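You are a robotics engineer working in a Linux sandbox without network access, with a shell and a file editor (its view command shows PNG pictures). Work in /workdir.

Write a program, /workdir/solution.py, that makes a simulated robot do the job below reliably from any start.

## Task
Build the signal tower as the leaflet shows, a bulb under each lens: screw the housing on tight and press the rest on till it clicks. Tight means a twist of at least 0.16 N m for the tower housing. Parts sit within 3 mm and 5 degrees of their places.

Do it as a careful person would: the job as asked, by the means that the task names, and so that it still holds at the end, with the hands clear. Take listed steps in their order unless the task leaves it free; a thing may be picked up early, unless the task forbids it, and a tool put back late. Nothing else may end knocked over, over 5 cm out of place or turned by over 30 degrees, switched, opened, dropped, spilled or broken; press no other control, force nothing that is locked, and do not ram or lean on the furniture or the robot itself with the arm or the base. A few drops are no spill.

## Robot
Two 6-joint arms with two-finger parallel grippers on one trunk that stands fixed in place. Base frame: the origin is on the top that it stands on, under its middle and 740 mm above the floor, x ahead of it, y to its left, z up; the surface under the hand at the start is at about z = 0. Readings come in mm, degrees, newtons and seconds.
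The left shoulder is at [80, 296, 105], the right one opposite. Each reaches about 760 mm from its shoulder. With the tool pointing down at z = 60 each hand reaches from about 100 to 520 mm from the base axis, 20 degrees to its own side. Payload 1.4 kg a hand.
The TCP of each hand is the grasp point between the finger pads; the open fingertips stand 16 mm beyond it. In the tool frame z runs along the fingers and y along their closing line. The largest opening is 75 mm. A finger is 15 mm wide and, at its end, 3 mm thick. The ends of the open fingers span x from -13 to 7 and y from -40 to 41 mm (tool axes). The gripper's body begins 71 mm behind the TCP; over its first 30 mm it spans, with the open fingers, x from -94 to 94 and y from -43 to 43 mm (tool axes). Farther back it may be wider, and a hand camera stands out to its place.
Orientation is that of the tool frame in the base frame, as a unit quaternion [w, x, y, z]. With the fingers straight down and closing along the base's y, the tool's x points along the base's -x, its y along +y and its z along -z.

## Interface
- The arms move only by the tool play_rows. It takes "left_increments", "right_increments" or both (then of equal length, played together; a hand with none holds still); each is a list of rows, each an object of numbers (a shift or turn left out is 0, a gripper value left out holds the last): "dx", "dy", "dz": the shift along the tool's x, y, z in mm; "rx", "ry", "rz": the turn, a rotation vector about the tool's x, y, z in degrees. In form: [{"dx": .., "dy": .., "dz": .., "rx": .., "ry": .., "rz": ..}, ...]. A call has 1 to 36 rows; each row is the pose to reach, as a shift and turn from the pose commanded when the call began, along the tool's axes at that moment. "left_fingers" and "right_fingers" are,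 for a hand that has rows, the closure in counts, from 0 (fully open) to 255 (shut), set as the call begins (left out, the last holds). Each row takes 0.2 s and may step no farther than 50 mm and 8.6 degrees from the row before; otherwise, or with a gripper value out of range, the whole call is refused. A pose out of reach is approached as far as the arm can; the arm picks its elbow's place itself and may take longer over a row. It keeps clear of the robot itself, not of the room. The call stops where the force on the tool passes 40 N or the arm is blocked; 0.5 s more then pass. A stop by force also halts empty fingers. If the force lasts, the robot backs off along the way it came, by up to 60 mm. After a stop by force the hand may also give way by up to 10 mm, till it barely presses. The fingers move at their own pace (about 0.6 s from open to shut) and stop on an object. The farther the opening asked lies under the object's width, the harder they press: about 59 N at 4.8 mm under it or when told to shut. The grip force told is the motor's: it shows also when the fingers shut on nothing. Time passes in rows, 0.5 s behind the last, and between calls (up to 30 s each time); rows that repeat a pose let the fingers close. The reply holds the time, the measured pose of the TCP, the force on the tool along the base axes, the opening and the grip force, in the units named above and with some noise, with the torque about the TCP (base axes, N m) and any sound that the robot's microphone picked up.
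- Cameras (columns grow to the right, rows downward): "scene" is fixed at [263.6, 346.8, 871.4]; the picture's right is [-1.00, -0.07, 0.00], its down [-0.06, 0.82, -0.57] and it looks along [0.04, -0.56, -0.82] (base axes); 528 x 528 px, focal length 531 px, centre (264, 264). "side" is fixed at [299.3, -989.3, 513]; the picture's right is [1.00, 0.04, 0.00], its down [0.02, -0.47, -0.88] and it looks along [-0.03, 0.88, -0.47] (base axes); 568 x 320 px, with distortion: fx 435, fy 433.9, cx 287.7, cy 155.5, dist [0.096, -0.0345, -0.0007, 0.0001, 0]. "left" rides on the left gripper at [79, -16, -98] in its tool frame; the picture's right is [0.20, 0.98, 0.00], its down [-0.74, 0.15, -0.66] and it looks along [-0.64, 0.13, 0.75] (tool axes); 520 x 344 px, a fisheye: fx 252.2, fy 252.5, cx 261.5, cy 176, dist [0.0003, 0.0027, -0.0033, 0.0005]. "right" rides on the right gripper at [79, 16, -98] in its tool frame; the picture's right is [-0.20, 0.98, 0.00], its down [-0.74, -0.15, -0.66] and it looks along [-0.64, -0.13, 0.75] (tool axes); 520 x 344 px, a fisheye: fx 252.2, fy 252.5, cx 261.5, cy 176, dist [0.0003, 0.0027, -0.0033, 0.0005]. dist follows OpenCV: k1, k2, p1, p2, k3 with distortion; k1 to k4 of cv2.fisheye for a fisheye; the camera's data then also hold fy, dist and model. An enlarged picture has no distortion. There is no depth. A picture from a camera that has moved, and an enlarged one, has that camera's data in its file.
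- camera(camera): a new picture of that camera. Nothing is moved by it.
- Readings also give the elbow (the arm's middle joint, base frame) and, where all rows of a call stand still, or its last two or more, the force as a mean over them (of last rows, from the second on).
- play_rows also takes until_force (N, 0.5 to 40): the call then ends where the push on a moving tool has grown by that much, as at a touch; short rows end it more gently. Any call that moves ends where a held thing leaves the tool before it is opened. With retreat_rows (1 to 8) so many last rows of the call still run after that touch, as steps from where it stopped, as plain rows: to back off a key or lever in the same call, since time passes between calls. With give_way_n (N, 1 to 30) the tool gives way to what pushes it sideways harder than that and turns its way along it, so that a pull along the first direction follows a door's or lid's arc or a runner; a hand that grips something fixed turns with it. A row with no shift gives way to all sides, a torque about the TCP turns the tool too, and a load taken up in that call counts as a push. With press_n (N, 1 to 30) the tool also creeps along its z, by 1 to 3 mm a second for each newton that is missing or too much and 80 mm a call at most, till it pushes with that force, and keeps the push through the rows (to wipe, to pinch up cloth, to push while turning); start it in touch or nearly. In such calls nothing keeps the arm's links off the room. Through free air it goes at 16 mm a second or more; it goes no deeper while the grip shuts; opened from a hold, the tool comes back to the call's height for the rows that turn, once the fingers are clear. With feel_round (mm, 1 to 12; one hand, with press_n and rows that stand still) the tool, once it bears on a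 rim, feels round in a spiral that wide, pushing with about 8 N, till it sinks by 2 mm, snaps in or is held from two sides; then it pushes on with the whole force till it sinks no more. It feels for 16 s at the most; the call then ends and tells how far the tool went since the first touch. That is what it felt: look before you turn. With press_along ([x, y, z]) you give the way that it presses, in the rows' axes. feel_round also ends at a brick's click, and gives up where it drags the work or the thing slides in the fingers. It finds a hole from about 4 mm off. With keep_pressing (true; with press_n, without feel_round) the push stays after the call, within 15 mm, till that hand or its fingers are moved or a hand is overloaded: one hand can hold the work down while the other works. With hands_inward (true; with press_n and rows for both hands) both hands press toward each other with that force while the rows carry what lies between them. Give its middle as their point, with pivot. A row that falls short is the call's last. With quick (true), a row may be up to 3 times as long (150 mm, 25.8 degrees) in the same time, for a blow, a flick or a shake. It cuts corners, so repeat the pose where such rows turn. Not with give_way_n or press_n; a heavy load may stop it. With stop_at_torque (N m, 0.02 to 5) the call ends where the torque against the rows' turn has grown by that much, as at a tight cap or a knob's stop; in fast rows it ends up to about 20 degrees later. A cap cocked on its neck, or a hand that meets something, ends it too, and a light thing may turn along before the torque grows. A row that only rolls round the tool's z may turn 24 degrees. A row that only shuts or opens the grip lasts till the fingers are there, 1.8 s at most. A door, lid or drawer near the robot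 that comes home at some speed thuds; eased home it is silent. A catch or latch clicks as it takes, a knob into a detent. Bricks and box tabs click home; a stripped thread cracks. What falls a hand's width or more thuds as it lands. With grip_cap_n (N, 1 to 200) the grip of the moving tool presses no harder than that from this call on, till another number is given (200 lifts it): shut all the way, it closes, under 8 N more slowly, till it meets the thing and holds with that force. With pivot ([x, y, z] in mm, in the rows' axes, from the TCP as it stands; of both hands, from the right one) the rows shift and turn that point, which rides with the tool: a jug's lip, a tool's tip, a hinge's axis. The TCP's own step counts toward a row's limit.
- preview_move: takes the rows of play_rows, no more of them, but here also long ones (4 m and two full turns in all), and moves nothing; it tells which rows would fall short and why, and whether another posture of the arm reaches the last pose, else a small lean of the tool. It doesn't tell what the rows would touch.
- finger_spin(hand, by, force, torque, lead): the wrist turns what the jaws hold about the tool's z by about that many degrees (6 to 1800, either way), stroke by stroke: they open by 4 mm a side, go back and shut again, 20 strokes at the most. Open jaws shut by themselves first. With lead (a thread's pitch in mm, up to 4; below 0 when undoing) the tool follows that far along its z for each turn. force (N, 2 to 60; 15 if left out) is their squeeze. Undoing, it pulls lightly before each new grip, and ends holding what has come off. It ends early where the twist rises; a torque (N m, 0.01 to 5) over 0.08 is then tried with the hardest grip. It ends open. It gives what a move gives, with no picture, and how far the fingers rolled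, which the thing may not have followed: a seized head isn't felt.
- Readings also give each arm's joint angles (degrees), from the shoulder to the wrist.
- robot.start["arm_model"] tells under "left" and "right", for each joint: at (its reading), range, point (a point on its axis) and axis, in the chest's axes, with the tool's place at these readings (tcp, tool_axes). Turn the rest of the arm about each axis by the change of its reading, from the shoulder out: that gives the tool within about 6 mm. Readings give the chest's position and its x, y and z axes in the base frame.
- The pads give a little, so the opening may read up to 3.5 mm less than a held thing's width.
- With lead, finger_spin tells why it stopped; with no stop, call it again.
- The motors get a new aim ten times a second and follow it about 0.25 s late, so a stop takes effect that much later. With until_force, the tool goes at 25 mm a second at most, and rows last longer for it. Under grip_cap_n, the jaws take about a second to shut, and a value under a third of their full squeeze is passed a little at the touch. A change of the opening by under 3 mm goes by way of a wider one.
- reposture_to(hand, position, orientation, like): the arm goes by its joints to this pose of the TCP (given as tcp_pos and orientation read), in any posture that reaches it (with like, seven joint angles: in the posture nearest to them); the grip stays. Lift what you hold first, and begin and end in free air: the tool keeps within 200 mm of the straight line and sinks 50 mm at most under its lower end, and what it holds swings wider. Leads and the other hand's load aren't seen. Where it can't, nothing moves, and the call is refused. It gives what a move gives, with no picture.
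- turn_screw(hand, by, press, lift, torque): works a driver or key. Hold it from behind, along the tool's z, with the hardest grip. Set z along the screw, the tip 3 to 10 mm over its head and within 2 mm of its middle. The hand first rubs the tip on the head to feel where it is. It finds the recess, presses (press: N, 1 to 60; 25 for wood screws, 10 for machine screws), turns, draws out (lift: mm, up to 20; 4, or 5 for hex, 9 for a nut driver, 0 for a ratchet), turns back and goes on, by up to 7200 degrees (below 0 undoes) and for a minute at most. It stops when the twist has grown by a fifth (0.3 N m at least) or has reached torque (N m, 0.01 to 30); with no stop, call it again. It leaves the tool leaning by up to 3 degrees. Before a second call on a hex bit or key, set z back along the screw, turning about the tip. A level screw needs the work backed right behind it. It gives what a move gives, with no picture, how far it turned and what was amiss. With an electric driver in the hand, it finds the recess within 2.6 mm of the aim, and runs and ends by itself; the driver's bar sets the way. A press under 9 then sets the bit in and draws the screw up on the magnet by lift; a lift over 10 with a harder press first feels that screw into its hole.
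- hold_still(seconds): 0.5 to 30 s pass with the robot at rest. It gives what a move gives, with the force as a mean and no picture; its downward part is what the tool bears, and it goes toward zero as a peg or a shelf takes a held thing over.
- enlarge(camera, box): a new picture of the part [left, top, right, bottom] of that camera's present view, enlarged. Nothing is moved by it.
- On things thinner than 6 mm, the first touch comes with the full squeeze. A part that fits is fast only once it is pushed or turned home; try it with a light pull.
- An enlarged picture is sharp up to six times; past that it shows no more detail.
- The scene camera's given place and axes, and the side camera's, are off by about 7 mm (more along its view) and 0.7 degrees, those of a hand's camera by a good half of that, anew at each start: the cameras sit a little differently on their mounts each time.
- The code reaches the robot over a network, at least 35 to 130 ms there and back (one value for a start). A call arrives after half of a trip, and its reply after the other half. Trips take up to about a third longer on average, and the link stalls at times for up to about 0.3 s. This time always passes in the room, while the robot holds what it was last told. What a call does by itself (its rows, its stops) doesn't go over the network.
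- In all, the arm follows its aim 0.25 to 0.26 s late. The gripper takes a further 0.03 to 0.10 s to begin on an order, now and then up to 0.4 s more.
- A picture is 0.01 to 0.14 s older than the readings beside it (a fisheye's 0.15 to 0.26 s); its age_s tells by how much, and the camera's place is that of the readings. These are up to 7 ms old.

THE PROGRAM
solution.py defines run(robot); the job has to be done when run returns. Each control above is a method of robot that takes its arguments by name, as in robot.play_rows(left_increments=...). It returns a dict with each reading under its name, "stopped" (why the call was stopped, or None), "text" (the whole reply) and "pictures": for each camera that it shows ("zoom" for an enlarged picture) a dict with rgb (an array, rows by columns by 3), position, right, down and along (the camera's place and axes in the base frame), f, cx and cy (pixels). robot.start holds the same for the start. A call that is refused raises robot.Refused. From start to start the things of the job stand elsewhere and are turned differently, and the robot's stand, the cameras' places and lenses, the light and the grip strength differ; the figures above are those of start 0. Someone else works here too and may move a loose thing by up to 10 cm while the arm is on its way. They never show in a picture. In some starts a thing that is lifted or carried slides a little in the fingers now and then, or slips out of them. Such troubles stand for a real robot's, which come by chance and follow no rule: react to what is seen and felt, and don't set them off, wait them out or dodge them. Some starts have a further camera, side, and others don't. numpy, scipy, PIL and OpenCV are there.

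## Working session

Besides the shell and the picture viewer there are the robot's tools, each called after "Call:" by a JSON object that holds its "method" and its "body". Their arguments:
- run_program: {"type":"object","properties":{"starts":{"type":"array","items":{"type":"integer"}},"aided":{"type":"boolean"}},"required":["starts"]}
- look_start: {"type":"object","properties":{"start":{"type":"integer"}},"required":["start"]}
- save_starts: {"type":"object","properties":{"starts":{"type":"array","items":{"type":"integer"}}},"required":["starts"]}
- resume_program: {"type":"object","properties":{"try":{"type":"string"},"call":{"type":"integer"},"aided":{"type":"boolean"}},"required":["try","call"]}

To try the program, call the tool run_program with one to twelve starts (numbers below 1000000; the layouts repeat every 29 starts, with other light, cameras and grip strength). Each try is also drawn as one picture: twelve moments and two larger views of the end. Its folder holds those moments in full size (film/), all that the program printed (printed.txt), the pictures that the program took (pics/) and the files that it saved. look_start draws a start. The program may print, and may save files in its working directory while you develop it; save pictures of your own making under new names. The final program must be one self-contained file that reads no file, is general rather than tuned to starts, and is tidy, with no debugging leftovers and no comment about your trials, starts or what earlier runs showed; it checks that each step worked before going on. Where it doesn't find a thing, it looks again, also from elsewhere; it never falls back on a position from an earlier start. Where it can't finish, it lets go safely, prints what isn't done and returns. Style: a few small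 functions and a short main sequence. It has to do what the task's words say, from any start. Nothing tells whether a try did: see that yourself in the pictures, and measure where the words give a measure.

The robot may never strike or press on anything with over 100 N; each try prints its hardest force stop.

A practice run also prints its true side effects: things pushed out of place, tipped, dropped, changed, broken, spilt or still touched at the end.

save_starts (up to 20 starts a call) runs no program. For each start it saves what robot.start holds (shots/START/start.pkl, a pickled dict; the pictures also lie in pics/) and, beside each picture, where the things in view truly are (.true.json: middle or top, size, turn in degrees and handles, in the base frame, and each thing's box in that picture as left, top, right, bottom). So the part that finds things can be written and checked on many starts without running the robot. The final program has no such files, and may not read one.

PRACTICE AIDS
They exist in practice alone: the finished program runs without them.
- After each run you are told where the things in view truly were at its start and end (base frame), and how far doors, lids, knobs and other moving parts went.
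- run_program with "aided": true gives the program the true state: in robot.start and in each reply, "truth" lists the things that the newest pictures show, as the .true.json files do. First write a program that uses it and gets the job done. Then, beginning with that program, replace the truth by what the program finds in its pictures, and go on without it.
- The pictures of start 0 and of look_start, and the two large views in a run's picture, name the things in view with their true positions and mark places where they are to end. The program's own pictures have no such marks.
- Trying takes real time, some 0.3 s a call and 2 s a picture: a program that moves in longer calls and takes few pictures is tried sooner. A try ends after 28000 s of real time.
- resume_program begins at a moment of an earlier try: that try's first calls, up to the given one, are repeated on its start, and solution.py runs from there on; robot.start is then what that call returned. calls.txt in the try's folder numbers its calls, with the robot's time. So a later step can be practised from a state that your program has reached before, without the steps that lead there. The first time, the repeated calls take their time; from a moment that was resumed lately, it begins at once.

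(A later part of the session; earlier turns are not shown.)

```bash
cd /workdir/src; cat a_geometry.py b_vision.py
```

```text
"""Build the signal tower: housing, four times bulb and lens, buzzer, cap.

The parts are found by fitting their turned outlines to the pictures. The same sightings
calibrate the arms and the cameras. Lengths are in mm, in the robot's base frame.
"""
from collections import Counter
from contextlib import suppress
from copy import copy

import cv2
import numpy as np
from scipy.optimize import least_squares
from scipy.sparse.csgraph import shortest_path
from scipy.spatial import cKDTree
from scipy.spatial.transform import Rotation

UP = np.array([0., 0., 1.])
ORDER = ["housing", "bulb", "blue", "bulb", "green", "bulb", "orange", "bulb", "red", "buzzer", "cap"]


class Trouble(Exception):
    """A step did not work."""


class NoWay(Trouble):
    """An arm cannot get there."""


# ---------------------------------------------------------------- geometry

def unit(v):
    return v / (np.linalg.norm(v, axis=-1, keepdims=True) + 1e-12)


def dot(a, b):
    return np.sum(a * b, axis=-1)


def turned(R, v):
    return (R @ v[..., None])[..., 0]


def rotation(vector):
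    return Rotation.from_rotvec(vector).as_matrix()


def heading(angle):
    return np.stack([np.cos(angle), np.sin(angle), 0 * angle], -1)


def angle_between(a, b):
    return np.degrees(np.arccos(np.clip(dot(a, b), -1, 1)))


def frame_about(axis, toward):
    """Axes with z along the axis and x as near as can be to the given direction."""
    y = unit(np.cross(axis, toward))
    return np.stack([np.cross(y, axis), y, axis + 0 * y], -1)


def grid(span, step):
    x = np.arange(-(span // step), span // step + 1) * step
    return np.stack(np.broadcast_arrays(x[None, :], x[:, None], 0.), -1)


def gaps_to(posts, points):
    """The distances from points to upright posts (x, y, radius, height); below 0 inside."""
    posts = np.reshape(posts, (-1, 4))
    beside = np.linalg.norm(points[..., None, :2] - posts[:, :2], axis=-1) - posts[:, 2]
    above = points[..., None, 2] - posts[:, 3]
    return np.where((beside > 0) & (above > 0), np.hypot(beside, above), np.maximum(beside, above))


def tool_axes(azimuth, tilt):
    """The fingers close level and point down, leaning by the tilt toward the azimuth (radians)."""
    azimuth, tilt = np.broadcast_arrays(azimuth, tilt)
    z = np.sin(tilt)[..., None] * heading(azimuth) - np.cos(tilt)[..., None] * UP
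    y = np.cross(UP, heading(azimuth))
    return np.stack([np.cross(y, z), y, z], -1)


# ---------------------------------------------------------------- kinematics

SHOULDER = {"left": np.array([60., 300., 105.]), "right": np.array([60., -300., 105.])}
OFFSET, UPPER_ARM, FOREARM, WRIST_LINK, TOOL = 20., 264., 252.3, 74.1, np.array([44., 0., 166.1])
LIMITS = np.radians([[-145, -85, 14, -71, -80, -115], [145, 115, 156, 99.5, 80, 115]])
HOME = np.radians([0, 25, 59, 96, 0, 0])
MOUNT = {"left": (np.array([78.8, -16.3, -97.8]), rotation(np.radians([-34.36, -27.98, 74.71]))),
         "right": (np.array([78.5, 16.3, -98.3]), rotation(np.radians([-29.49, -36.27, 96.79])))}


def chain(q):
    """Shoulder, elbow, wrist, wrist centre and TCP (from the first axis), and the tool's axes."""
    out = heading(q[..., 0])
    across = np.cross(UP, out)
    points = [OFFSET * out]
    for length, pitch in zip((UPPER_ARM, FOREARM, WRIST_LINK), np.moveaxis(np.cumsum(q[..., 1:4], -1), -1, 0)):
        link = np.sin(pitch)[..., None] * out + np.cos(pitch)[..., None] * UP
        points.append(points[-1] + length * link)
    z = np.cos(q[..., 4:5]) * link + np.sin(q[..., 4:5]) * across
    x = np.cross(across, link)
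    x = np.cos(q[..., 5:6]) * x + np.sin(q[..., 5:6]) * np.cross(z, x)
    R = np.stack([x, np.cross(z, x), z], -1)
    return [*points, points[-1] + R @ TOOL], R


def joints(tcp, R):
    """The inverse of chain; a pose out of reach gets a straight elbow."""
    centre = tcp - R @ TOOL
    out = unit(centre * [1, 1, 0])
    across = np.cross(UP, out)
    side = dot(R[..., 2], across)
    link = unit(R[..., 2] - side[..., None] * across)
    wrist = centre - WRIST_LINK * link - OFFSET * out
    bend = np.arccos(np.clip((dot(wrist, wrist) - UPPER_ARM ** 2 - FOREARM ** 2) / (2 * UPPER_ARM * FOREARM), -1, 1))
    lean = np.arctan2(dot(wrist, out), wrist[..., 2])
    lean = lean - np.arctan2(FOREARM * np.sin(bend), UPPER_ARM + FOREARM * np.cos(bend))
    pitch = np.arctan2(dot(link, out), link[..., 2]) % (2 * np.pi)
    x = np.cross(across, link)
    roll = np.arctan2(dot(np.cross(x, R[..., 0]), R[..., 2]), dot(x, R[..., 0]))
    return np.stack([np.arctan2(out[..., 1], out[..., 0]), lean, bend, pitch - lean - bend, np.arcsin(side), roll], -1)


# What calibration finds for each arm and camera, by its likely size: shift and turn of the camera,
# then for an arm the joints' offsets, its own shift, the sag of shoulder and wrist, and its mount's lean.
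ARM_SPREAD = np.r_[[3.] * 3, [.005] * 3, np.radians([.7, .7, .7, 4, 2.5, 2.5]), [4.] * 3, .005, .02, .012, .012]
FIXED_SPREAD = np.r_[[6.] * 3, [.01] * 3]


def joint_error(error, q):
    sag = np.zeros(np.shape(q))
    sag[..., 1] = error[15] * np.sin(q[..., 1])
    sag[..., 3] = error[16] * np.sin(q[..., 1:4].sum(-1))
    return error[6:12] + sag


def arm_frame(hand, error):
    """Where an arm's first axis truly stands, and its mount's axes."""
    axes = rotation([*error[17:], 0])
    return SHOULDER[hand] + error[12:15] + chain(HOME)[0][-1] - axes @ chain(HOME + error[6:12])[0][-1], axes


def true_pose(hand, error, q):
    (origin, axes), (points, R) = arm_frame(hand, error), chain(q)
    return origin + points[-1] @ axes.T, axes @ R


def true_camera(name, error, place, axes):
    """Where a camera truly is, from the place and axes that its picture gives."""
    if name in MOUNT:
        R = axes @ MOUNT[name][1].T
        q = joints(place - R @ MOUNT[name][0] - SHOULDER[name], R)
        tcp, R = true_pose(name, error, q + joint_error(error, q))
        place, axes = tcp + R @ MOUNT[name][0], R @ MOUNT[name][1]
    return place + axes @ error[:3], axes @ rotation(error[3:6])


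# ---------------------------------------------------------------- pictures

class View:
    """A picture with its camera."""

    def __init__(self, name, picture):
        self.name, self.rgb, self.blurred = name, picture["rgb"], {}
        axes = np.stack([picture["right"], picture["down"], picture["along"]], 1)
        self.told = np.array(picture["position"], float), Rotation.from_matrix(axes).as_matrix()
        self.eye, self.axes = self.told
        self.focal = np.array([picture["f"], picture.get("fy", picture["f"])])
        self.middle = np.array([picture["cx"], picture["cy"]]) - .5
        self.lens, self.dist = picture.get("model"), picture.get("dist")
        self.size = np.array(self.rgb.shape[1::-1])

    def correct(self, error):
        self.eye, self.axes = true_camera(self.name, error, *self.told)
        return self

    def project(self, points):
        local = (points - self.eye) @ self.axes
        if self.lens == "fisheye":
            r = np.hypot(local[..., 0], local[..., 1]) + 1e-9
            angle = np.minimum(np.arctan2(r, local[..., 2]), 1.6)
            xy = local[..., :2] * (angle * np.polyval([*self.dist[::-1], 1], angle ** 2) / r)[..., None]
        else:
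            xy = local[..., :2] / np.maximum(local[..., 2:], 1.)
            if self.lens == "radial":
                xy = xy * np.polyval([self.dist[1], self.dist[0], 1], np.minimum(dot(xy, xy), 1))[..., None]
        return xy * self.focal + self.middle

    def inside(self, pixels):
        ok = np.all((pixels > 2) & (pixels < self.size - 3), -1)
        return ok & (np.linalg.norm(pixels - self.middle, axis=-1) < 255) if self.lens == "fisheye" else ok

    def scale(self, point):
        """Pixels for each mm at this point."""
        return self.focal[0] / np.linalg.norm(point - self.eye)

    def colours(self, pixels, blur=1.):
        """The logarithm of the colour at these pixels, so that shade cancels in differences."""
        blur = round(max(blur, .5) * 2) / 2
        if blur not in self.blurred:
            self.blurred[blur] = cv2.GaussianBlur(np.log(self.rgb.astype(np.float32) + 12), (0, 0), blur)
        count = pixels.size // 2
        rows = np.zeros((count // 1024 + 1, 1024, 2), np.float32)
        rows.reshape(-1, 2)[:count] = np.clip(pixels, -9, 9999).reshape(-1, 2)
        found = cv2.remap(self.blurred[blur], rows, None, cv2.INTER_LINEAR, None, cv2.BORDER_REPLICATE)
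        return found.reshape(-1, 3)[:count].reshape(*pixels.shape[:-1], 3)

    def contrast(self, pixels, directions, blur=1.):
        step = directions * blur
        return np.linalg.norm(self.colours(pixels + step, blur) - self.colours(pixels - step, blur), axis=-1)


# ---------------------------------------------------------------- the leaflet

LEAFLET_WIDTH, LEAFLET_LENGTH, LEAFLET_DEPTH, LEAFLET_LEAN = 420., 297., 193., np.radians(27)
BLUE, GREEN, ORANGE, RED, INK = np.array([[-17, -12, -4], [-17, -6, -10], [-1, -6, -15], [-3, -16, -15], [-12] * 3]) / 10
# Place on the sheet, way to the blank paper on either side, and colour against that paper.
DRAWINGS = [(80, 219, 28, BLUE), (-163, 131, 28, GREEN), (0, 131, 28, ORANGE), (162, 131, 28, RED), (20, 61, 24, RED),
            (20, 40, 24, GREEN), (20, 17, 28, INK), (-163, 49, 29, INK), (142, 68, 38, INK), (142, 20, 38, INK),
            (-162, 215, 45, INK), (-81, 219, 28, INK / 2), (-81, 15, 30, INK * .7), (162, 186, 29, BLUE * .3),
            (-81, 99, 29, GREEN * .3), (81, 99, 29, ORANGE * .3), (162, 99, 27, ORANGE * .3), (-163, 12, 29, RED * .35)]


def leaflet_fit(view, poses):
    """How many drawings show at each pose (x, y of the lower edge's middle, direction of that edge)."""
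    along = heading(poses[:, 2])
    slope = np.sin(LEAFLET_LEAN) * np.cross(UP, along) + np.cos(LEAFLET_LEAN) * UP
    foot = poses * [1, 1, 0]
    total = np.zeros(len(poses))
    hopeful = np.flatnonzero(dot(np.cross(along, slope), view.eye - foot) > 0)
    for count, (u, w, beside, colour) in enumerate(DRAWINGS):
        hopeful = hopeful[total[hopeful] > 0] if count == 4 else hopeful
        if not len(hopeful):
            break
        places = u + beside * np.array([[0], [-1], [1]])
        pixels = view.project((foot[hopeful] + w * slope[hopeful])[:, None] + along[hopeful, None] * places)
        seen = view.colours(pixels, 1.5)
        miss = seen[:, :1] - seen[:, 1:] - colour
        miss -= .4 * miss.mean(-1, keepdims=True)
        match = np.maximum(1 - 2 * np.sqrt(dot(miss, miss).max(1) / (colour @ colour)), 0)
        total[hopeful] += match * view.inside(pixels[:, 0])
    return total


def best_poses(views, middle, spans, steps, count):
    ranges = [m + np.arange(-a, a + 1e-6, b) for m, a, b in zip(middle, spans, steps)]
    poses = np.stack(np.meshgrid(*ranges), -1).reshape(-1, 3)
    scores = sum(leaflet_fit(view, poses) for view in views)
    return [(scores[i], poses[i]) for i in np.argsort(-scores)[:count]]


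def find_leaflet(views):
    """The number of drawings seen, and the leaflet's pose."""
    rough = best_poses(views, (480, 0, 0), (300, 480, np.pi), (10, 10, .08), 20)
    return max((best_poses(views, pose, (12, 12, .08), (3, 3, .02), 1)[0] for _, pose in rough), key=lambda b: b[0])


def leaflet_faces(pose):
    """The leaflet and its prop as a prism: outward normals and their offsets."""
    along = heading(pose[2])
    back = np.cross(UP, along)
    foot = pose * [1, 1, 0]
    ridge = foot + LEAFLET_LENGTH * (np.sin(LEAFLET_LEAN) * back + np.cos(LEAFLET_LEAN) * UP)
    rear = foot + LEAFLET_DEPTH * back
    faces = [(unit(np.cross(along, ridge - foot)), foot), (unit(np.cross(ridge - rear, along)), rear), (UP, ridge),
             (along, foot + along * LEAFLET_WIDTH / 2), (-along, foot - along * LEAFLET_WIDTH / 2), (-back, foot)]
    return np.array([n for n, _ in faces]), np.array([n @ p for n, p in faces])



def find_wall(views, leaflet):
    """The green wall just beyond the table's edge behind the leaflet: its normal and offset."""
    places = (grid(750, 15) + [380, 0, 0]).reshape(-1, 3)
    green = False
    for view in views:
        pixels = view.project(places)
        r, g, b = view.colours(pixels).T
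        near = np.linalg.norm(places - view.eye, axis=1) < 5 * view.eye[2]
        green = green | view.inside(pixels) & near & (g > np.maximum(r, b) + .15)
    rear = leaflet * [1, 1, 0] + LEAFLET_DEPTH * np.cross(UP, heading(leaflet[2]))
    normals, offsets = np.cross(UP, heading(leaflet[2] + np.radians(np.arange(-30, 31, 2)))), np.arange(-30, 180, 10)
    beyond = ((places[green] - rear) @ normals.T)[..., None] - offsets
    votes = np.sum(np.sign(beyond) * (np.abs(beyond) < 60), 0)
    i, j = np.unravel_index(votes.argmax(), votes.shape)
    return normals[i], normals[i] @ rear + offsets[j] + 30
```

```bash
cd /workdir/src; cat c_parts.py d_arm.py
```

```text
# ---------------------------------------------------------------- the parts

# Outline (radius, height) from foot to top, and further rings that show: the hollow foot, a socket, the diodes.
SHAPES = {"lens": ([(24.8, 0), (24.9, 33.3), (21.1, 34), (21.1, 39.4), (19.5, 41)], [(21.6, 0), (9.1, 41)]),
          "housing": ([(25.3, 0), (25, 33.4), (21, 34), (21, 39.4), (19.5, 41)], [(21, 0), (9.1, 41)]),
          "buzzer": ([(24.9, 0), (25, 23.3), (21, 24), (21, 29.4), (19.5, 31)], [(21.6, 0)]),
          "cap": ([(25, 0), (25, 15.3), (23.4, 17.8)], [(21.6, 0)]),
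          "bulb": ([(7.35, 0), (7.35, 8.3), (8.4, 8.7), (8.4, 24.4), (6.9, 26)],
                   [(3.85, 26), (8.6, 11.8), (8.5, 15.4), (8.6, 18.4), (8.5, 22)]),
          "base": ([(45.3, 0), (45.2, 7.5), (20.1, 8), (20.1, 18.4), (18.5, 20)], [])}
HUES = {"blue": (-.6, -.15, .8), "green": (-.7, .7, 0), "orange": (.65, .1, -.75), "red": (.82, -.4, -.42)}


class Part:
    """A turned part, placed by the middle of its foot and its axis."""

    def __init__(self, kind, foot, axis=UP, score=0.):
        self.kind, self.foot, self.axis, self.score = kind, np.array(foot, float), axis, score
        outline, self.rings = SHAPES.get(kind, SHAPES["lens"])
        self.outline = np.array(outline, float)
        self.radius, self.height = self.outline.max(0)

    @property
    def middle(self):
        return self.foot + self.axis * self.height / 2

    @property
    def depth(self):
        """How far it reaches below its middle."""
        return self.height / 2 * abs(self.axis[2]) + self.radius * np.hypot(*self.axis[:2])

    @property
    def fallen(self):
        return self.axis[2] < .85

    def moved(self, shift, R=np.eye(3), pivot=0.):
        return Part(self.kind, R @ (self.foot - pivot) + pivot + shift, R @ self.axis, self.score)

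    def pointing(self, axis):
        return Part(self.kind, self.middle - axis * self.height / 2, axis, self.score)

    def settled(self):
        return self.pointing(UP) if self.axis[2] > .99 else self

    def overlaps(self, other):
        return np.hypot(*(self.middle - other.middle)[:2]) < self.radius + other.radius - 8

    def holds(self, points):
        offset = points - self.foot
        z = offset @ self.axis
        radius = np.interp(z, self.outline[:, 1], self.outline[:, 0], 0, 0)
        return dot(offset, offset) - z * z < radius * (radius - .1) - 1e-6

    def ring_at(self, radius, height, eye, angles):
        """Points of a ring round the axis; the angles count from the side that faces the eye."""
        return self.foot + (radius * heading(angles) + height * UP) @ frame_about(self.axis, eye - self.foot).T

    def edges(self, eye):
        """Points on its rims and on its flanks as seen from the eye, and the edges' directions there."""
        blurred = self.kind == "bulb" and np.linalg.norm(eye - self.foot) > 220
        rings = [*self.outline, *self.rings[:1 if blurred else None]]
        angles = np.linspace(0, 2 * np.pi, 41)[1:]
        points = [self.ring_at(r, z, eye, angles) for r, z in rings]
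        tangents = [self.ring_at(1, 0, eye, angles + np.pi / 2) - self.foot] * len(rings)
        away = np.linalg.norm(np.cross(eye - self.foot, self.axis))
        for (r, low), (r_top, high) in zip(self.outline, self.outline[1:]):
            if high - low > 5 and away > r:
                for z in np.arange(low + 1, high - .5, 2):
                    radius = np.interp(z, (low, high), (r, r_top))
                    points.append(self.ring_at(radius, z, eye, np.arccos(r / away) * np.array([-1, 1])))
                    tangents.append([self.axis] * 2)
        return np.vstack(points), np.vstack(tangents)

    def balls(self):
        r = min(self.radius, self.height / 2)
        middles = self.ring_at(self.radius - r, self.height / 2, np.array([1., 9e3, 1.]), np.arange(6) * np.pi / 3)
        return np.c_[middles, [r * 1.15] * 6]


def visible_edges(view, parts, others=()):
    """The parts' edge points that show in the view, their pixels and the edges' normals there."""
    points, tangents = map(np.vstack, zip(*[part.edges(view.eye) for part in parts]))
    rays = points[:, None] + unit(view.eye - points)[:, None] * np.linspace(.8, 9, 14)[:, None] ** 2
    shown = ~np.any([part.holds(rays).any(1) for part in (*parts, *others)], 0)
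    points, tangents = points[shown], tangents[shown]
    pixels = view.project(points)
    return points, pixels, unit(view.project(points + .1 * tangents) - pixels)[:, ::-1] * [-1, 1]


def edge_score(view, pixels, normals):
    """From 0 to 1: how well edges of the picture run through these pixels."""
    across, along = view.contrast(pixels, normals), view.contrast(pixels, normals[..., ::-1] * [1, -1])
    return np.sum(across ** 2 / (across ** 2 + 4 * along ** 2 + .002) * view.inside(pixels), -1) / max(len(normals), 25)


def slide(view, parts, shifts, others=()):
    """The best of these shifts for the parts, and its score."""
    points, _, normals = visible_edges(view, parts, others)
    scores = edge_score(view, view.project(points[::2] + shifts[:, None]), normals[::2])
    return shifts[scores.argmax()], scores.max()


def nearest_edges(view, pixels, normals, reach):
    """How far along its normal the best edge lies from each pixel, and that edge's contrast."""
    steps = np.linspace(-reach, reach, 31)
    contrast = view.contrast(pixels[:, None] + normals[:, None] * steps[:, None], normals[:, None])
    before, at, after = contrast[:, :-2], contrast[:, 1:-1], contrast[:, 2:]
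    peaks = at * (at >= before) * (at > after)
    best = np.arange(len(pixels)), (peaks * np.exp(-3 * (steps[1:-1] / reach) ** 2)).argmax(1)
    rest = np.clip(.5 * (before - after)[best] / np.minimum((before - 2 * at + after)[best], -1e-9), -.5, .5)
    return steps[1 + best[1]] + rest * reach / 15, peaks[best] * view.inside(pixels)


def fit(view, parts, loose=30., lean=8., others=(), reaches=(2.5, 1.8, 1.2, .8, .6, .6)):
    """Move the parts as one body onto the picture's edges; loose (mm) and lean (degrees) say how freely."""
    stiffness = 1 / np.r_[np.ones(3) * loose, np.radians([lean] * 3)] ** 2
    total = np.zeros(6)
    for reach in reaches:
        pivot = parts[-1].middle
        reach = max(reach * view.scale(pivot), 1.5)
        points, pixels, normals = visible_edges(view, parts, others)
        misses, contrast = nearest_edges(view, pixels, normals, reach)
        slopes = np.stack([dot(view.project(points + .1 * way) - pixels, normals) * 10 for way in np.eye(3)], 1)
        slopes = np.c_[slopes, np.cross(points - pivot, slopes)]
        step, noise = np.zeros(6), reach / 2
        for _ in range(6):
            weights = contrast / (contrast + .05) / (1 + ((misses - slopes @ step) / noise) ** 2) ** 2
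            noise = max(reach / 4, .4)
            weighted = slopes.T * weights / (2 * noise) ** 2
            step = np.linalg.solve(weighted @ slopes + np.diag(stiffness), weighted @ misses - stiffness * total)
        total += step
        parts = [part.moved(step[:3], rotation(step[3:]), pivot) for part in parts]
    return parts, edge_score(view, *visible_edges(view, parts, others)[1:])


def locate(view, parts, span, lean, others=()):
    """The parts as they show within the span of where they should be, and how well they fit there."""
    axes = frame_about(unit(parts[-1].middle - view.eye), UP)
    fits = []
    for depth in np.linspace(-.8, .8, 5) * span:
        shift = slide(view, parts, (grid(span, 1).reshape(-1, 3) + depth * UP) @ axes.T, others)[0]
        fits.append(fit(view, [part.moved(shift) for part in parts], 10, lean, others))
    return max(fits, key=lambda found: found[1] - .003 * np.linalg.norm(found[0][-1].middle - parts[-1].middle))


def tints(view, part):
    """The colours of a part's centre, top and flank, against the table round it."""
    def tint(radius, height, arc=np.pi):
        return np.median(view.colours(view.project(part.ring_at(radius, height, view.eye, np.linspace(-arc, arc, 24)))), 0)
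    table = tint(part.radius + 14, 0, 2.2)
    top, flank = part.outline[-1], part.outline[1]
    return (tint(top[0] * .15, top[1]) - table, tint(top[0] * .8, top[1]) - table,
            tint(flank[0], flank[1] * .7, 1.2) - table)


def ring_votes(view, radius, height, places, step):
    """For each place of a grid, how well a level ring of this radius shows above it."""
    flat = view.colours(view.project(places + height * UP))
    gradient = cv2.Sobel(flat, -1, 1, 0) + 1j * cv2.Sobel(flat, -1, 0, 1)
    field = (gradient ** 2).sum(-1) / ((np.abs(gradient) ** 2).sum(-1) + .1)
    offsets = grid(radius + 3 * step, step)
    offsets = offsets[..., 0] + 1j * offsets[..., 1]
    ring = np.exp(-((np.abs(offsets) - radius) / step) ** 2)
    ring = ring / ring.sum() * np.exp(2j * np.angle(offsets))
    return cv2.filter2D(field.real, -1, ring.real) + cv2.filter2D(field.imag, -1, ring.imag)


def candidates(view, shape, middle, span):
    """This shape at the places on the table where it fits the view."""
    model = Part(shape, (0, 0, 0))
    radius, height = model.outline[1 if shape == "base" else -2]
    step = 1.2 if shape == "bulb" else 2.
    places = grid(span, step) + middle
    votes = ring_votes(view, radius - .5, height + .5, places, step)
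    peaks = np.argwhere((votes == cv2.dilate(votes, np.ones((9, 9)))) & (votes > .2))
    peaks = peaks[view.inside(view.project(places[tuple(peaks.T)] + model.middle))]
    for peak in sorted(map(tuple, peaks), key=lambda p: -votes[p])[:25]:
        shift, score = slide(view, [model.moved(places[peak])], grid(4, 1).reshape(-1, 3))
        if score > .4:
            yield Part(shape, places[peak] + shift, UP, score)


def kind_of(view, part):
    """What a fitted shape is by its colours, or None."""
    centre, top, flank = tints(view, part)
    hue = flank - flank.mean()
    plain = np.linalg.norm(hue) < .2
    marked = np.linalg.norm(centre - top) > .35
    if np.ptp(top) > .35:
        return None
    if part.kind in ("base", "buzzer"):
        return part.kind if plain and not marked and top.mean() < -.1 and flank.mean() < -.3 else None
    if top.mean() < 0:
        return None
    if part.kind == "bulb":
        return "bulb" if centre[0] - centre[2] > .35 and centre[0] > top[0] - .3 else None
    if part.kind == "cap":
        return "cap" if plain and not marked and top.mean() > .1 else None
    if plain:
        return "housing" if marked else None
    return max(HUES, key=lambda name: hue @ HUES[name])


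def resting(kind, place, axis):
    """A part with this axis that rests on this place."""
    part = Part(kind, (0, 0, 0), axis)
    return part.moved(place - part.middle + part.depth * UP)


def any_pose(view, kind, place, others):
    """The part as it best fits the view round this place: upright, upside down or on its side."""
    shifts = grid(9, 1).reshape(-1, 3) * (1 if kind == "bulb" else 2)
    poses = [resting(kind, place, axis) for axis in (UP, -UP, *heading(np.radians(np.arange(0, 360, 20))))]
    slid = sorted(((*slide(view, [pose], shifts, others), pose) for pose in poses), key=lambda found: -found[1])
    (part,), _ = max((fit(view, [pose.moved(shift)], 2, 8, others) for shift, _, pose in slid[:8]), key=lambda f: f[1])
    (part,), score = max((locate(view, [part.pointing(way * part.axis)], 4, 8, others) for way in (1, -1)), key=lambda f: f[1])
    return Part(kind, part.foot, part.axis, score).settled()


def blobs(view, kind, middle, span):
    """Places on the table where something of this kind's size and colour stands out, the clearest first."""
    radius = Part(kind, middle).radius
    places = grid(span + 5 * radius, radius / 6) + middle * [1, 1, 0]
    pixels = view.project(places + radius * UP)
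    flat = np.uint8(view.colours(pixels) * 45)
    tint = (flat.astype(float) - cv2.medianBlur(flat, 41)) / 45
    hue = (.4, .4, -.8) if kind == "bulb" else HUES.get(kind)
    unlike = np.clip(np.linalg.norm(tint, axis=-1) if hue is None else tint @ hue, 0, .5)
    unlike = cv2.GaussianBlur(unlike, (0, 0), 4) - cv2.GaussianBlur(unlike, (0, 0), 10)
    peaks = (unlike == cv2.dilate(unlike, np.ones((9, 9)))) & (unlike > (.015 if kind == "bulb" else .06))
    peaks &= view.inside(pixels) & (np.linalg.norm((places - middle)[..., :2], axis=-1) < span)
    return list(places[peaks][np.argsort(-unlike[peaks])])


FINGER_RIM = np.array([[6.5, 44.2, -12.8], [6.5, 39.9, 13.7], [6.5, 37.5, 14.2], [-3.5, 37.5, 14.2], [-19.5, 37.5, -1.8]])


def find_tcp(views):
    """Where the TCP lies in a hand camera's own axes, from the rims of the open fingers in its views."""
    place, axes = MOUNT[views[0].name]
    sides = np.diff(FINGER_RIM, axis=0)
    points = (FINGER_RIM[:-1] + np.linspace(.1, .9, 5)[:, None, None] * sides).reshape(-1, 3)
    points, ahead = [np.vstack([p, p * [1, -1, 1]]) @ axes for p in (points, points + np.tile(sides, (5, 1)) / 50)]
    tcp = -place @ axes
    for span, step in ((13, 1.), (1.5, .25)):
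        trials = tcp + (grid(span, step) + grid(span, step)[0, :, :1, None, None] * UP).reshape(-1, 3)
        scores = 0
        for view in views:
            def project(local):
                return view.project(view.eye + local @ view.axes.T)
            normals = unit(project(tcp + ahead) - project(tcp + points))[:, ::-1] * [-1, 1]
            scores += edge_score(view, project(trials[:, None] + points), normals)
        tcp = trials[scores.argmax()]
    return tcp

# ---------------------------------------------------------------- moving an arm

FULL_OPENING = 75.
FINGER = np.array([[1, 2, 12, 4], [-1, 4, 1, 7], [-16, 3, -2, 4], [-3, 8, -18, 9], [-30, 4, -18, 8], [-5, 17, -42, 14],
                   [-40, 14, -44, 15], [-80, 14, -52, 15]])     # balls: x, y beyond the pad, z, radius
BODY = np.array([[-20, 20, -80, 28], [-20, -20, -80, 28], [-70, 20, -80, 28], [-70, -20, -80, 28], [-44, 0, -120, 36],
                 [40, 0, -112, 16], [-44, 0, -166, 42]])
STAND = [(-8, 0, 50, 55), (-10, 0, 40, 110), (-35, 0, 35, 260), (-90, 0, 50, 800)]      # posts: x, y, radius, height
FEET = [(x, side * 300 + y, radius, height) for side in (-1, 1) for x, y, radius, height in
        ((85, 0, 44, 146), (45, 42, 48, 90), (45, -42, 48, 90), (0, 42, 48, 90), (0, -42, 48, 90))]


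class Arm:
    """One arm, moved in true poses: its calibration stands between them and its readings."""

    def __init__(self, cell, hand):
        self.cell, self.hand = cell, hand
        self.held = None        # the part in the fingers, placed in the tool's frame
        self.shunned = []       # postures in which it met with trouble
        self.rest = self.posture(self.q()[0], 200, 150, 0.)

    @property
    def other(self):
        return next(arm for arm in self.cell.arms if arm is not self)

    @property
    def error(self):
        return self.cell.errors[self.hand]

    def reading(self, name):
        return self.cell.reply[f"{self.hand}_{name}"]

    def read_pose(self):
        return np.array(self.reading("tcp_pos")), Rotation.from_quat(np.roll(self.reading("orientation"), -1)).as_matrix()

    def q(self):
        tcp, R = self.read_pose()
        q = joints(tcp - SHOULDER[self.hand], R)
        return q + joint_error(self.error, q)

    def pose(self, q=None):
        return true_pose(self.hand, self.error, self.q() if q is None else q)

    def solve(self, tcp, R):
        origin, axes = arm_frame(self.hand, self.error)
        return joints((tcp - origin) @ axes, axes.T @ R)

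    def leeway(self, q):
        """Degrees to the nearest joint limit."""
        both = np.stack([q, q - joint_error(self.error, q)])
        return np.degrees(np.minimum(both - LIMITS[0], LIMITS[1] - both).min(axis=(0, -1)))

    def load(self):
        return self.held.moved(*self.pose())

    def hold(self, part):
        tcp, R = self.pose()
        self.held = part.moved(-R.T @ tcp, R.T)

    def grips(self, part):
        return abs(self.reading("opening") - 2 * part.radius + 1) < 4

    def balls(self, q, opening, loaded=False):
        """Fingers, hand and links as balls: their middles and radii."""
        (shoulder, elbow, wrist, centre, tcp), R = chain(q)
        finger = FINGER + [0, opening / 2, 0, 0]
        local = [finger, finger * [1, -1, 1, 1], [[*(MOUNT[self.hand][0] + [6, 0, -7]), 20]], BODY]
        if loaded:
            local.insert(0, self.held.balls())
        local = np.vstack(local)
        motor = centre + 55 * unit(np.cross(centre - wrist, np.cross(UP, shoulder)))
        links = [motor, wrist, elbow] + [a + t * (b - a) for a, b in ((wrist, elbow), (elbow, shoulder))
                                         for t in (.16, .32, .48, .64, .8)]
        middles = np.concatenate([tcp[..., None, :] + local[:, :3] @ np.swapaxes(R, -1, -2), np.stack(links, -2)], -2)
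        origin, axes = arm_frame(self.hand, self.error)
        return origin + middles @ axes.T, np.r_[local[:, 3], 38, 44, 52, [36] * 10]

    def clearance(self, q, opening, posts, planning=False):
        """The least distance to anything else in each posture; a plan takes the other arm to be at rest."""
        middles, radii = self.balls(q, opening, self.held and not planning)
        gaps = gaps_to([*posts, *STAND, *FEET], middles)
        gaps[..., -5:, -len(FEET):] = np.inf        # the upper arm stands on its foot
        gap = np.minimum(gaps.min(-1), middles[..., 2] + np.where(radii < 10, 15, 0))
        if self.cell.leaflet is not None:
            normals, offsets = leaflet_faces(self.cell.leaflet)
            gap = np.minimum(gap, (middles @ normals.T - offsets).max(-1) - 8)
            gap = np.minimum(gap, self.cell.wall[1] - middles @ self.cell.wall[0])
        other = self.other
        others, sizes = other.balls(other.rest if planning else other.q(), FULL_OPENING)
        others, sizes = others[sizes > 14], sizes[sizes > 14]
        squares = dot(middles, middles)[..., None] - 2 * middles @ others.T + dot(others, others)
        gap = np.minimum(gap, (np.sqrt(np.abs(squares)) - sizes).min(-1) - 15)
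        return (gap - radii).min(-1)

    def posture(self, pan, radius, height, tilt, turn=0.):
        """Joints for a TCP given about the arm's first axis (angles in radians)."""
        pan, radius, height = np.broadcast_arrays(pan, radius, height)
        tcp = radius[..., None] * heading(pan) + (height - SHOULDER[self.hand][2])[..., None] * UP
        return joints(tcp, tool_axes(pan + turn, tilt))

    def route(self, goal):
        """Postures that lead to the goal well clear of everything."""
        start, opening, posts = self.q(), self.reading("opening"), self.cell.posts()
        nodes = [start, goal]
        for q in (start, goal):
            tcp, R = self.pose(q)
            nodes += [self.solve(tcp + rise * UP, R) for rise in (35, 80)]
            nodes += [self.posture(q[0], *rest) for rest in ((190, 120, .2), (190, 240, .5), (300, 150, .4),
                                                             (330, 290, .6), (470, 170, .6), (400, 400, 1.1))]
        nodes = np.array([q for i, q in enumerate(nodes) if i < 2 or self.leeway(q) > 0])
        costs = np.zeros((len(nodes), len(nodes)))
        least = min(5, self.clearance(nodes[:2], opening, posts).min() - 2)
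        for i, j in zip(*np.triu_indices(len(nodes), 1)):
            length = np.linalg.norm((nodes[i] - nodes[j]) * [400, 400, 300, 200, 150, 80])
            gaps = self.clearance(np.linspace(nodes[i], nodes[j], int(length / 20) + 3), opening, posts)
            if gaps.min() > least:
                costs[i, j] = 20 + length * (1 + np.mean(np.maximum(45 - gaps, 0) ** 2) / 30)
        before = shortest_path(costs, directed=False, indices=1, return_predecessors=True)[1]
        if before[0] < 0:
            raise NoWay(f"the {self.hand} arm has no clear way")
        path = [0]
        while path[-1] != 1:
            path.append(before[path[-1]])
        return nodes[path]

    def rows(self, postures):
        """The rows that lead through these true postures."""
        here, axes = self.read_pose()
        points, R = chain(postures - joint_error(self.error, postures))
        shifts = (points[-1] + SHOULDER[self.hand] - here) @ axes
        turns = Rotation.from_matrix(axes.T @ R).as_rotvec(degrees=True)
        return [dict(zip(("dx", "dy", "dz", "rx", "ry", "rz"), row)) for row in np.c_[shifts, turns].tolist()]

    def play(self, rows, opening=None, **options):
        options[f"{self.hand}_increments"] = rows
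        if opening is not None:
            options[f"{self.hand}_fingers"] = int(round(255 * (1 - opening / FULL_OPENING)))
        return self.cell.act("play_rows", **options)

    def follow(self, postures, step=35, **options):
        """Pass through the postures in rows of at most this step, easing in and out; a stop is trouble."""
        fine = np.vstack([np.linspace(a, b, 200) for a, b in zip(postures, postures[1:])])
        tcp, R = self.pose(fine)
        turns = Rotation.from_matrix(R[1:] @ np.swapaxes(R[:-1], 1, 2)).magnitude()
        turns = np.degrees(np.maximum(turns, np.abs(np.diff(fine, axis=0)).max(1)))
        way = np.r_[0, np.cumsum(np.maximum(np.linalg.norm(np.diff(tcp, axis=0), axis=1) / step, turns / 6.5) + 1e-9)]
        marks = np.cumsum(np.convolve(np.ones(int(way[-1]) + 1), np.ones(1 if way[-1] < .5 else 3)))
        marks = np.stack([np.interp(marks / marks[-1] * way[-1], way, column) for column in fine.T], 1)
        settling = 8 if fine[-1, 2] < np.radians(40) else 2     # a stretched arm swings on
        for piece in np.array_split(marks, len(marks) // (36 - settling) + 1):
            stopped = self.play(self.rows(np.vstack([piece, *[piece[-1]] * settling])), **options)
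            if stopped:
                raise Trouble(f"the {self.hand} arm was stopped: {stopped}")
        if np.linalg.norm(self.pose()[0] - tcp[-1]) > 18:
            raise Trouble(f"the {self.hand} arm fell short")

    def travel(self, goal, **options):
        if np.abs(goal - self.q()).max() > .02 or options:
            self.follow(self.route(goal), **options)

    def shift(self, tcp, R, step=20, **options):
        """Go straight to a pose nearby."""
        here, axes = self.pose()
        turn = Rotation.from_matrix(R @ axes.T).as_rotvec()
        share = np.linspace(0, 1, 6)[:, None]
        self.follow(self.solve(here + share * (tcp - here), rotation(share * turn) @ axes), step, **options)

    def move(self, tcp, R, within=2., step=20):
        """Shift, and take up what the joints' friction leaves over."""
        for _ in range(3):
            here, axes = self.pose()
            if np.linalg.norm(tcp - here) > within or np.linalg.norm(R - axes) > .03:
                self.shift(tcp, R, step)
        if np.linalg.norm(tcp - self.pose()[0]) > within + 5:
            raise Trouble(f"the {self.hand} hand does not get to its place")

    def rise(self, height):
        tcp, R = self.pose()
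        self.shift(tcp + height * UP, R)

    def press(self, force, rows=8, **options):
        """Creep straight down till the tool pushes with this force."""
        return self.play([{}] * rows, press_n=force, press_along=(-UP @ self.pose()[1]).tolist(), **options)
```

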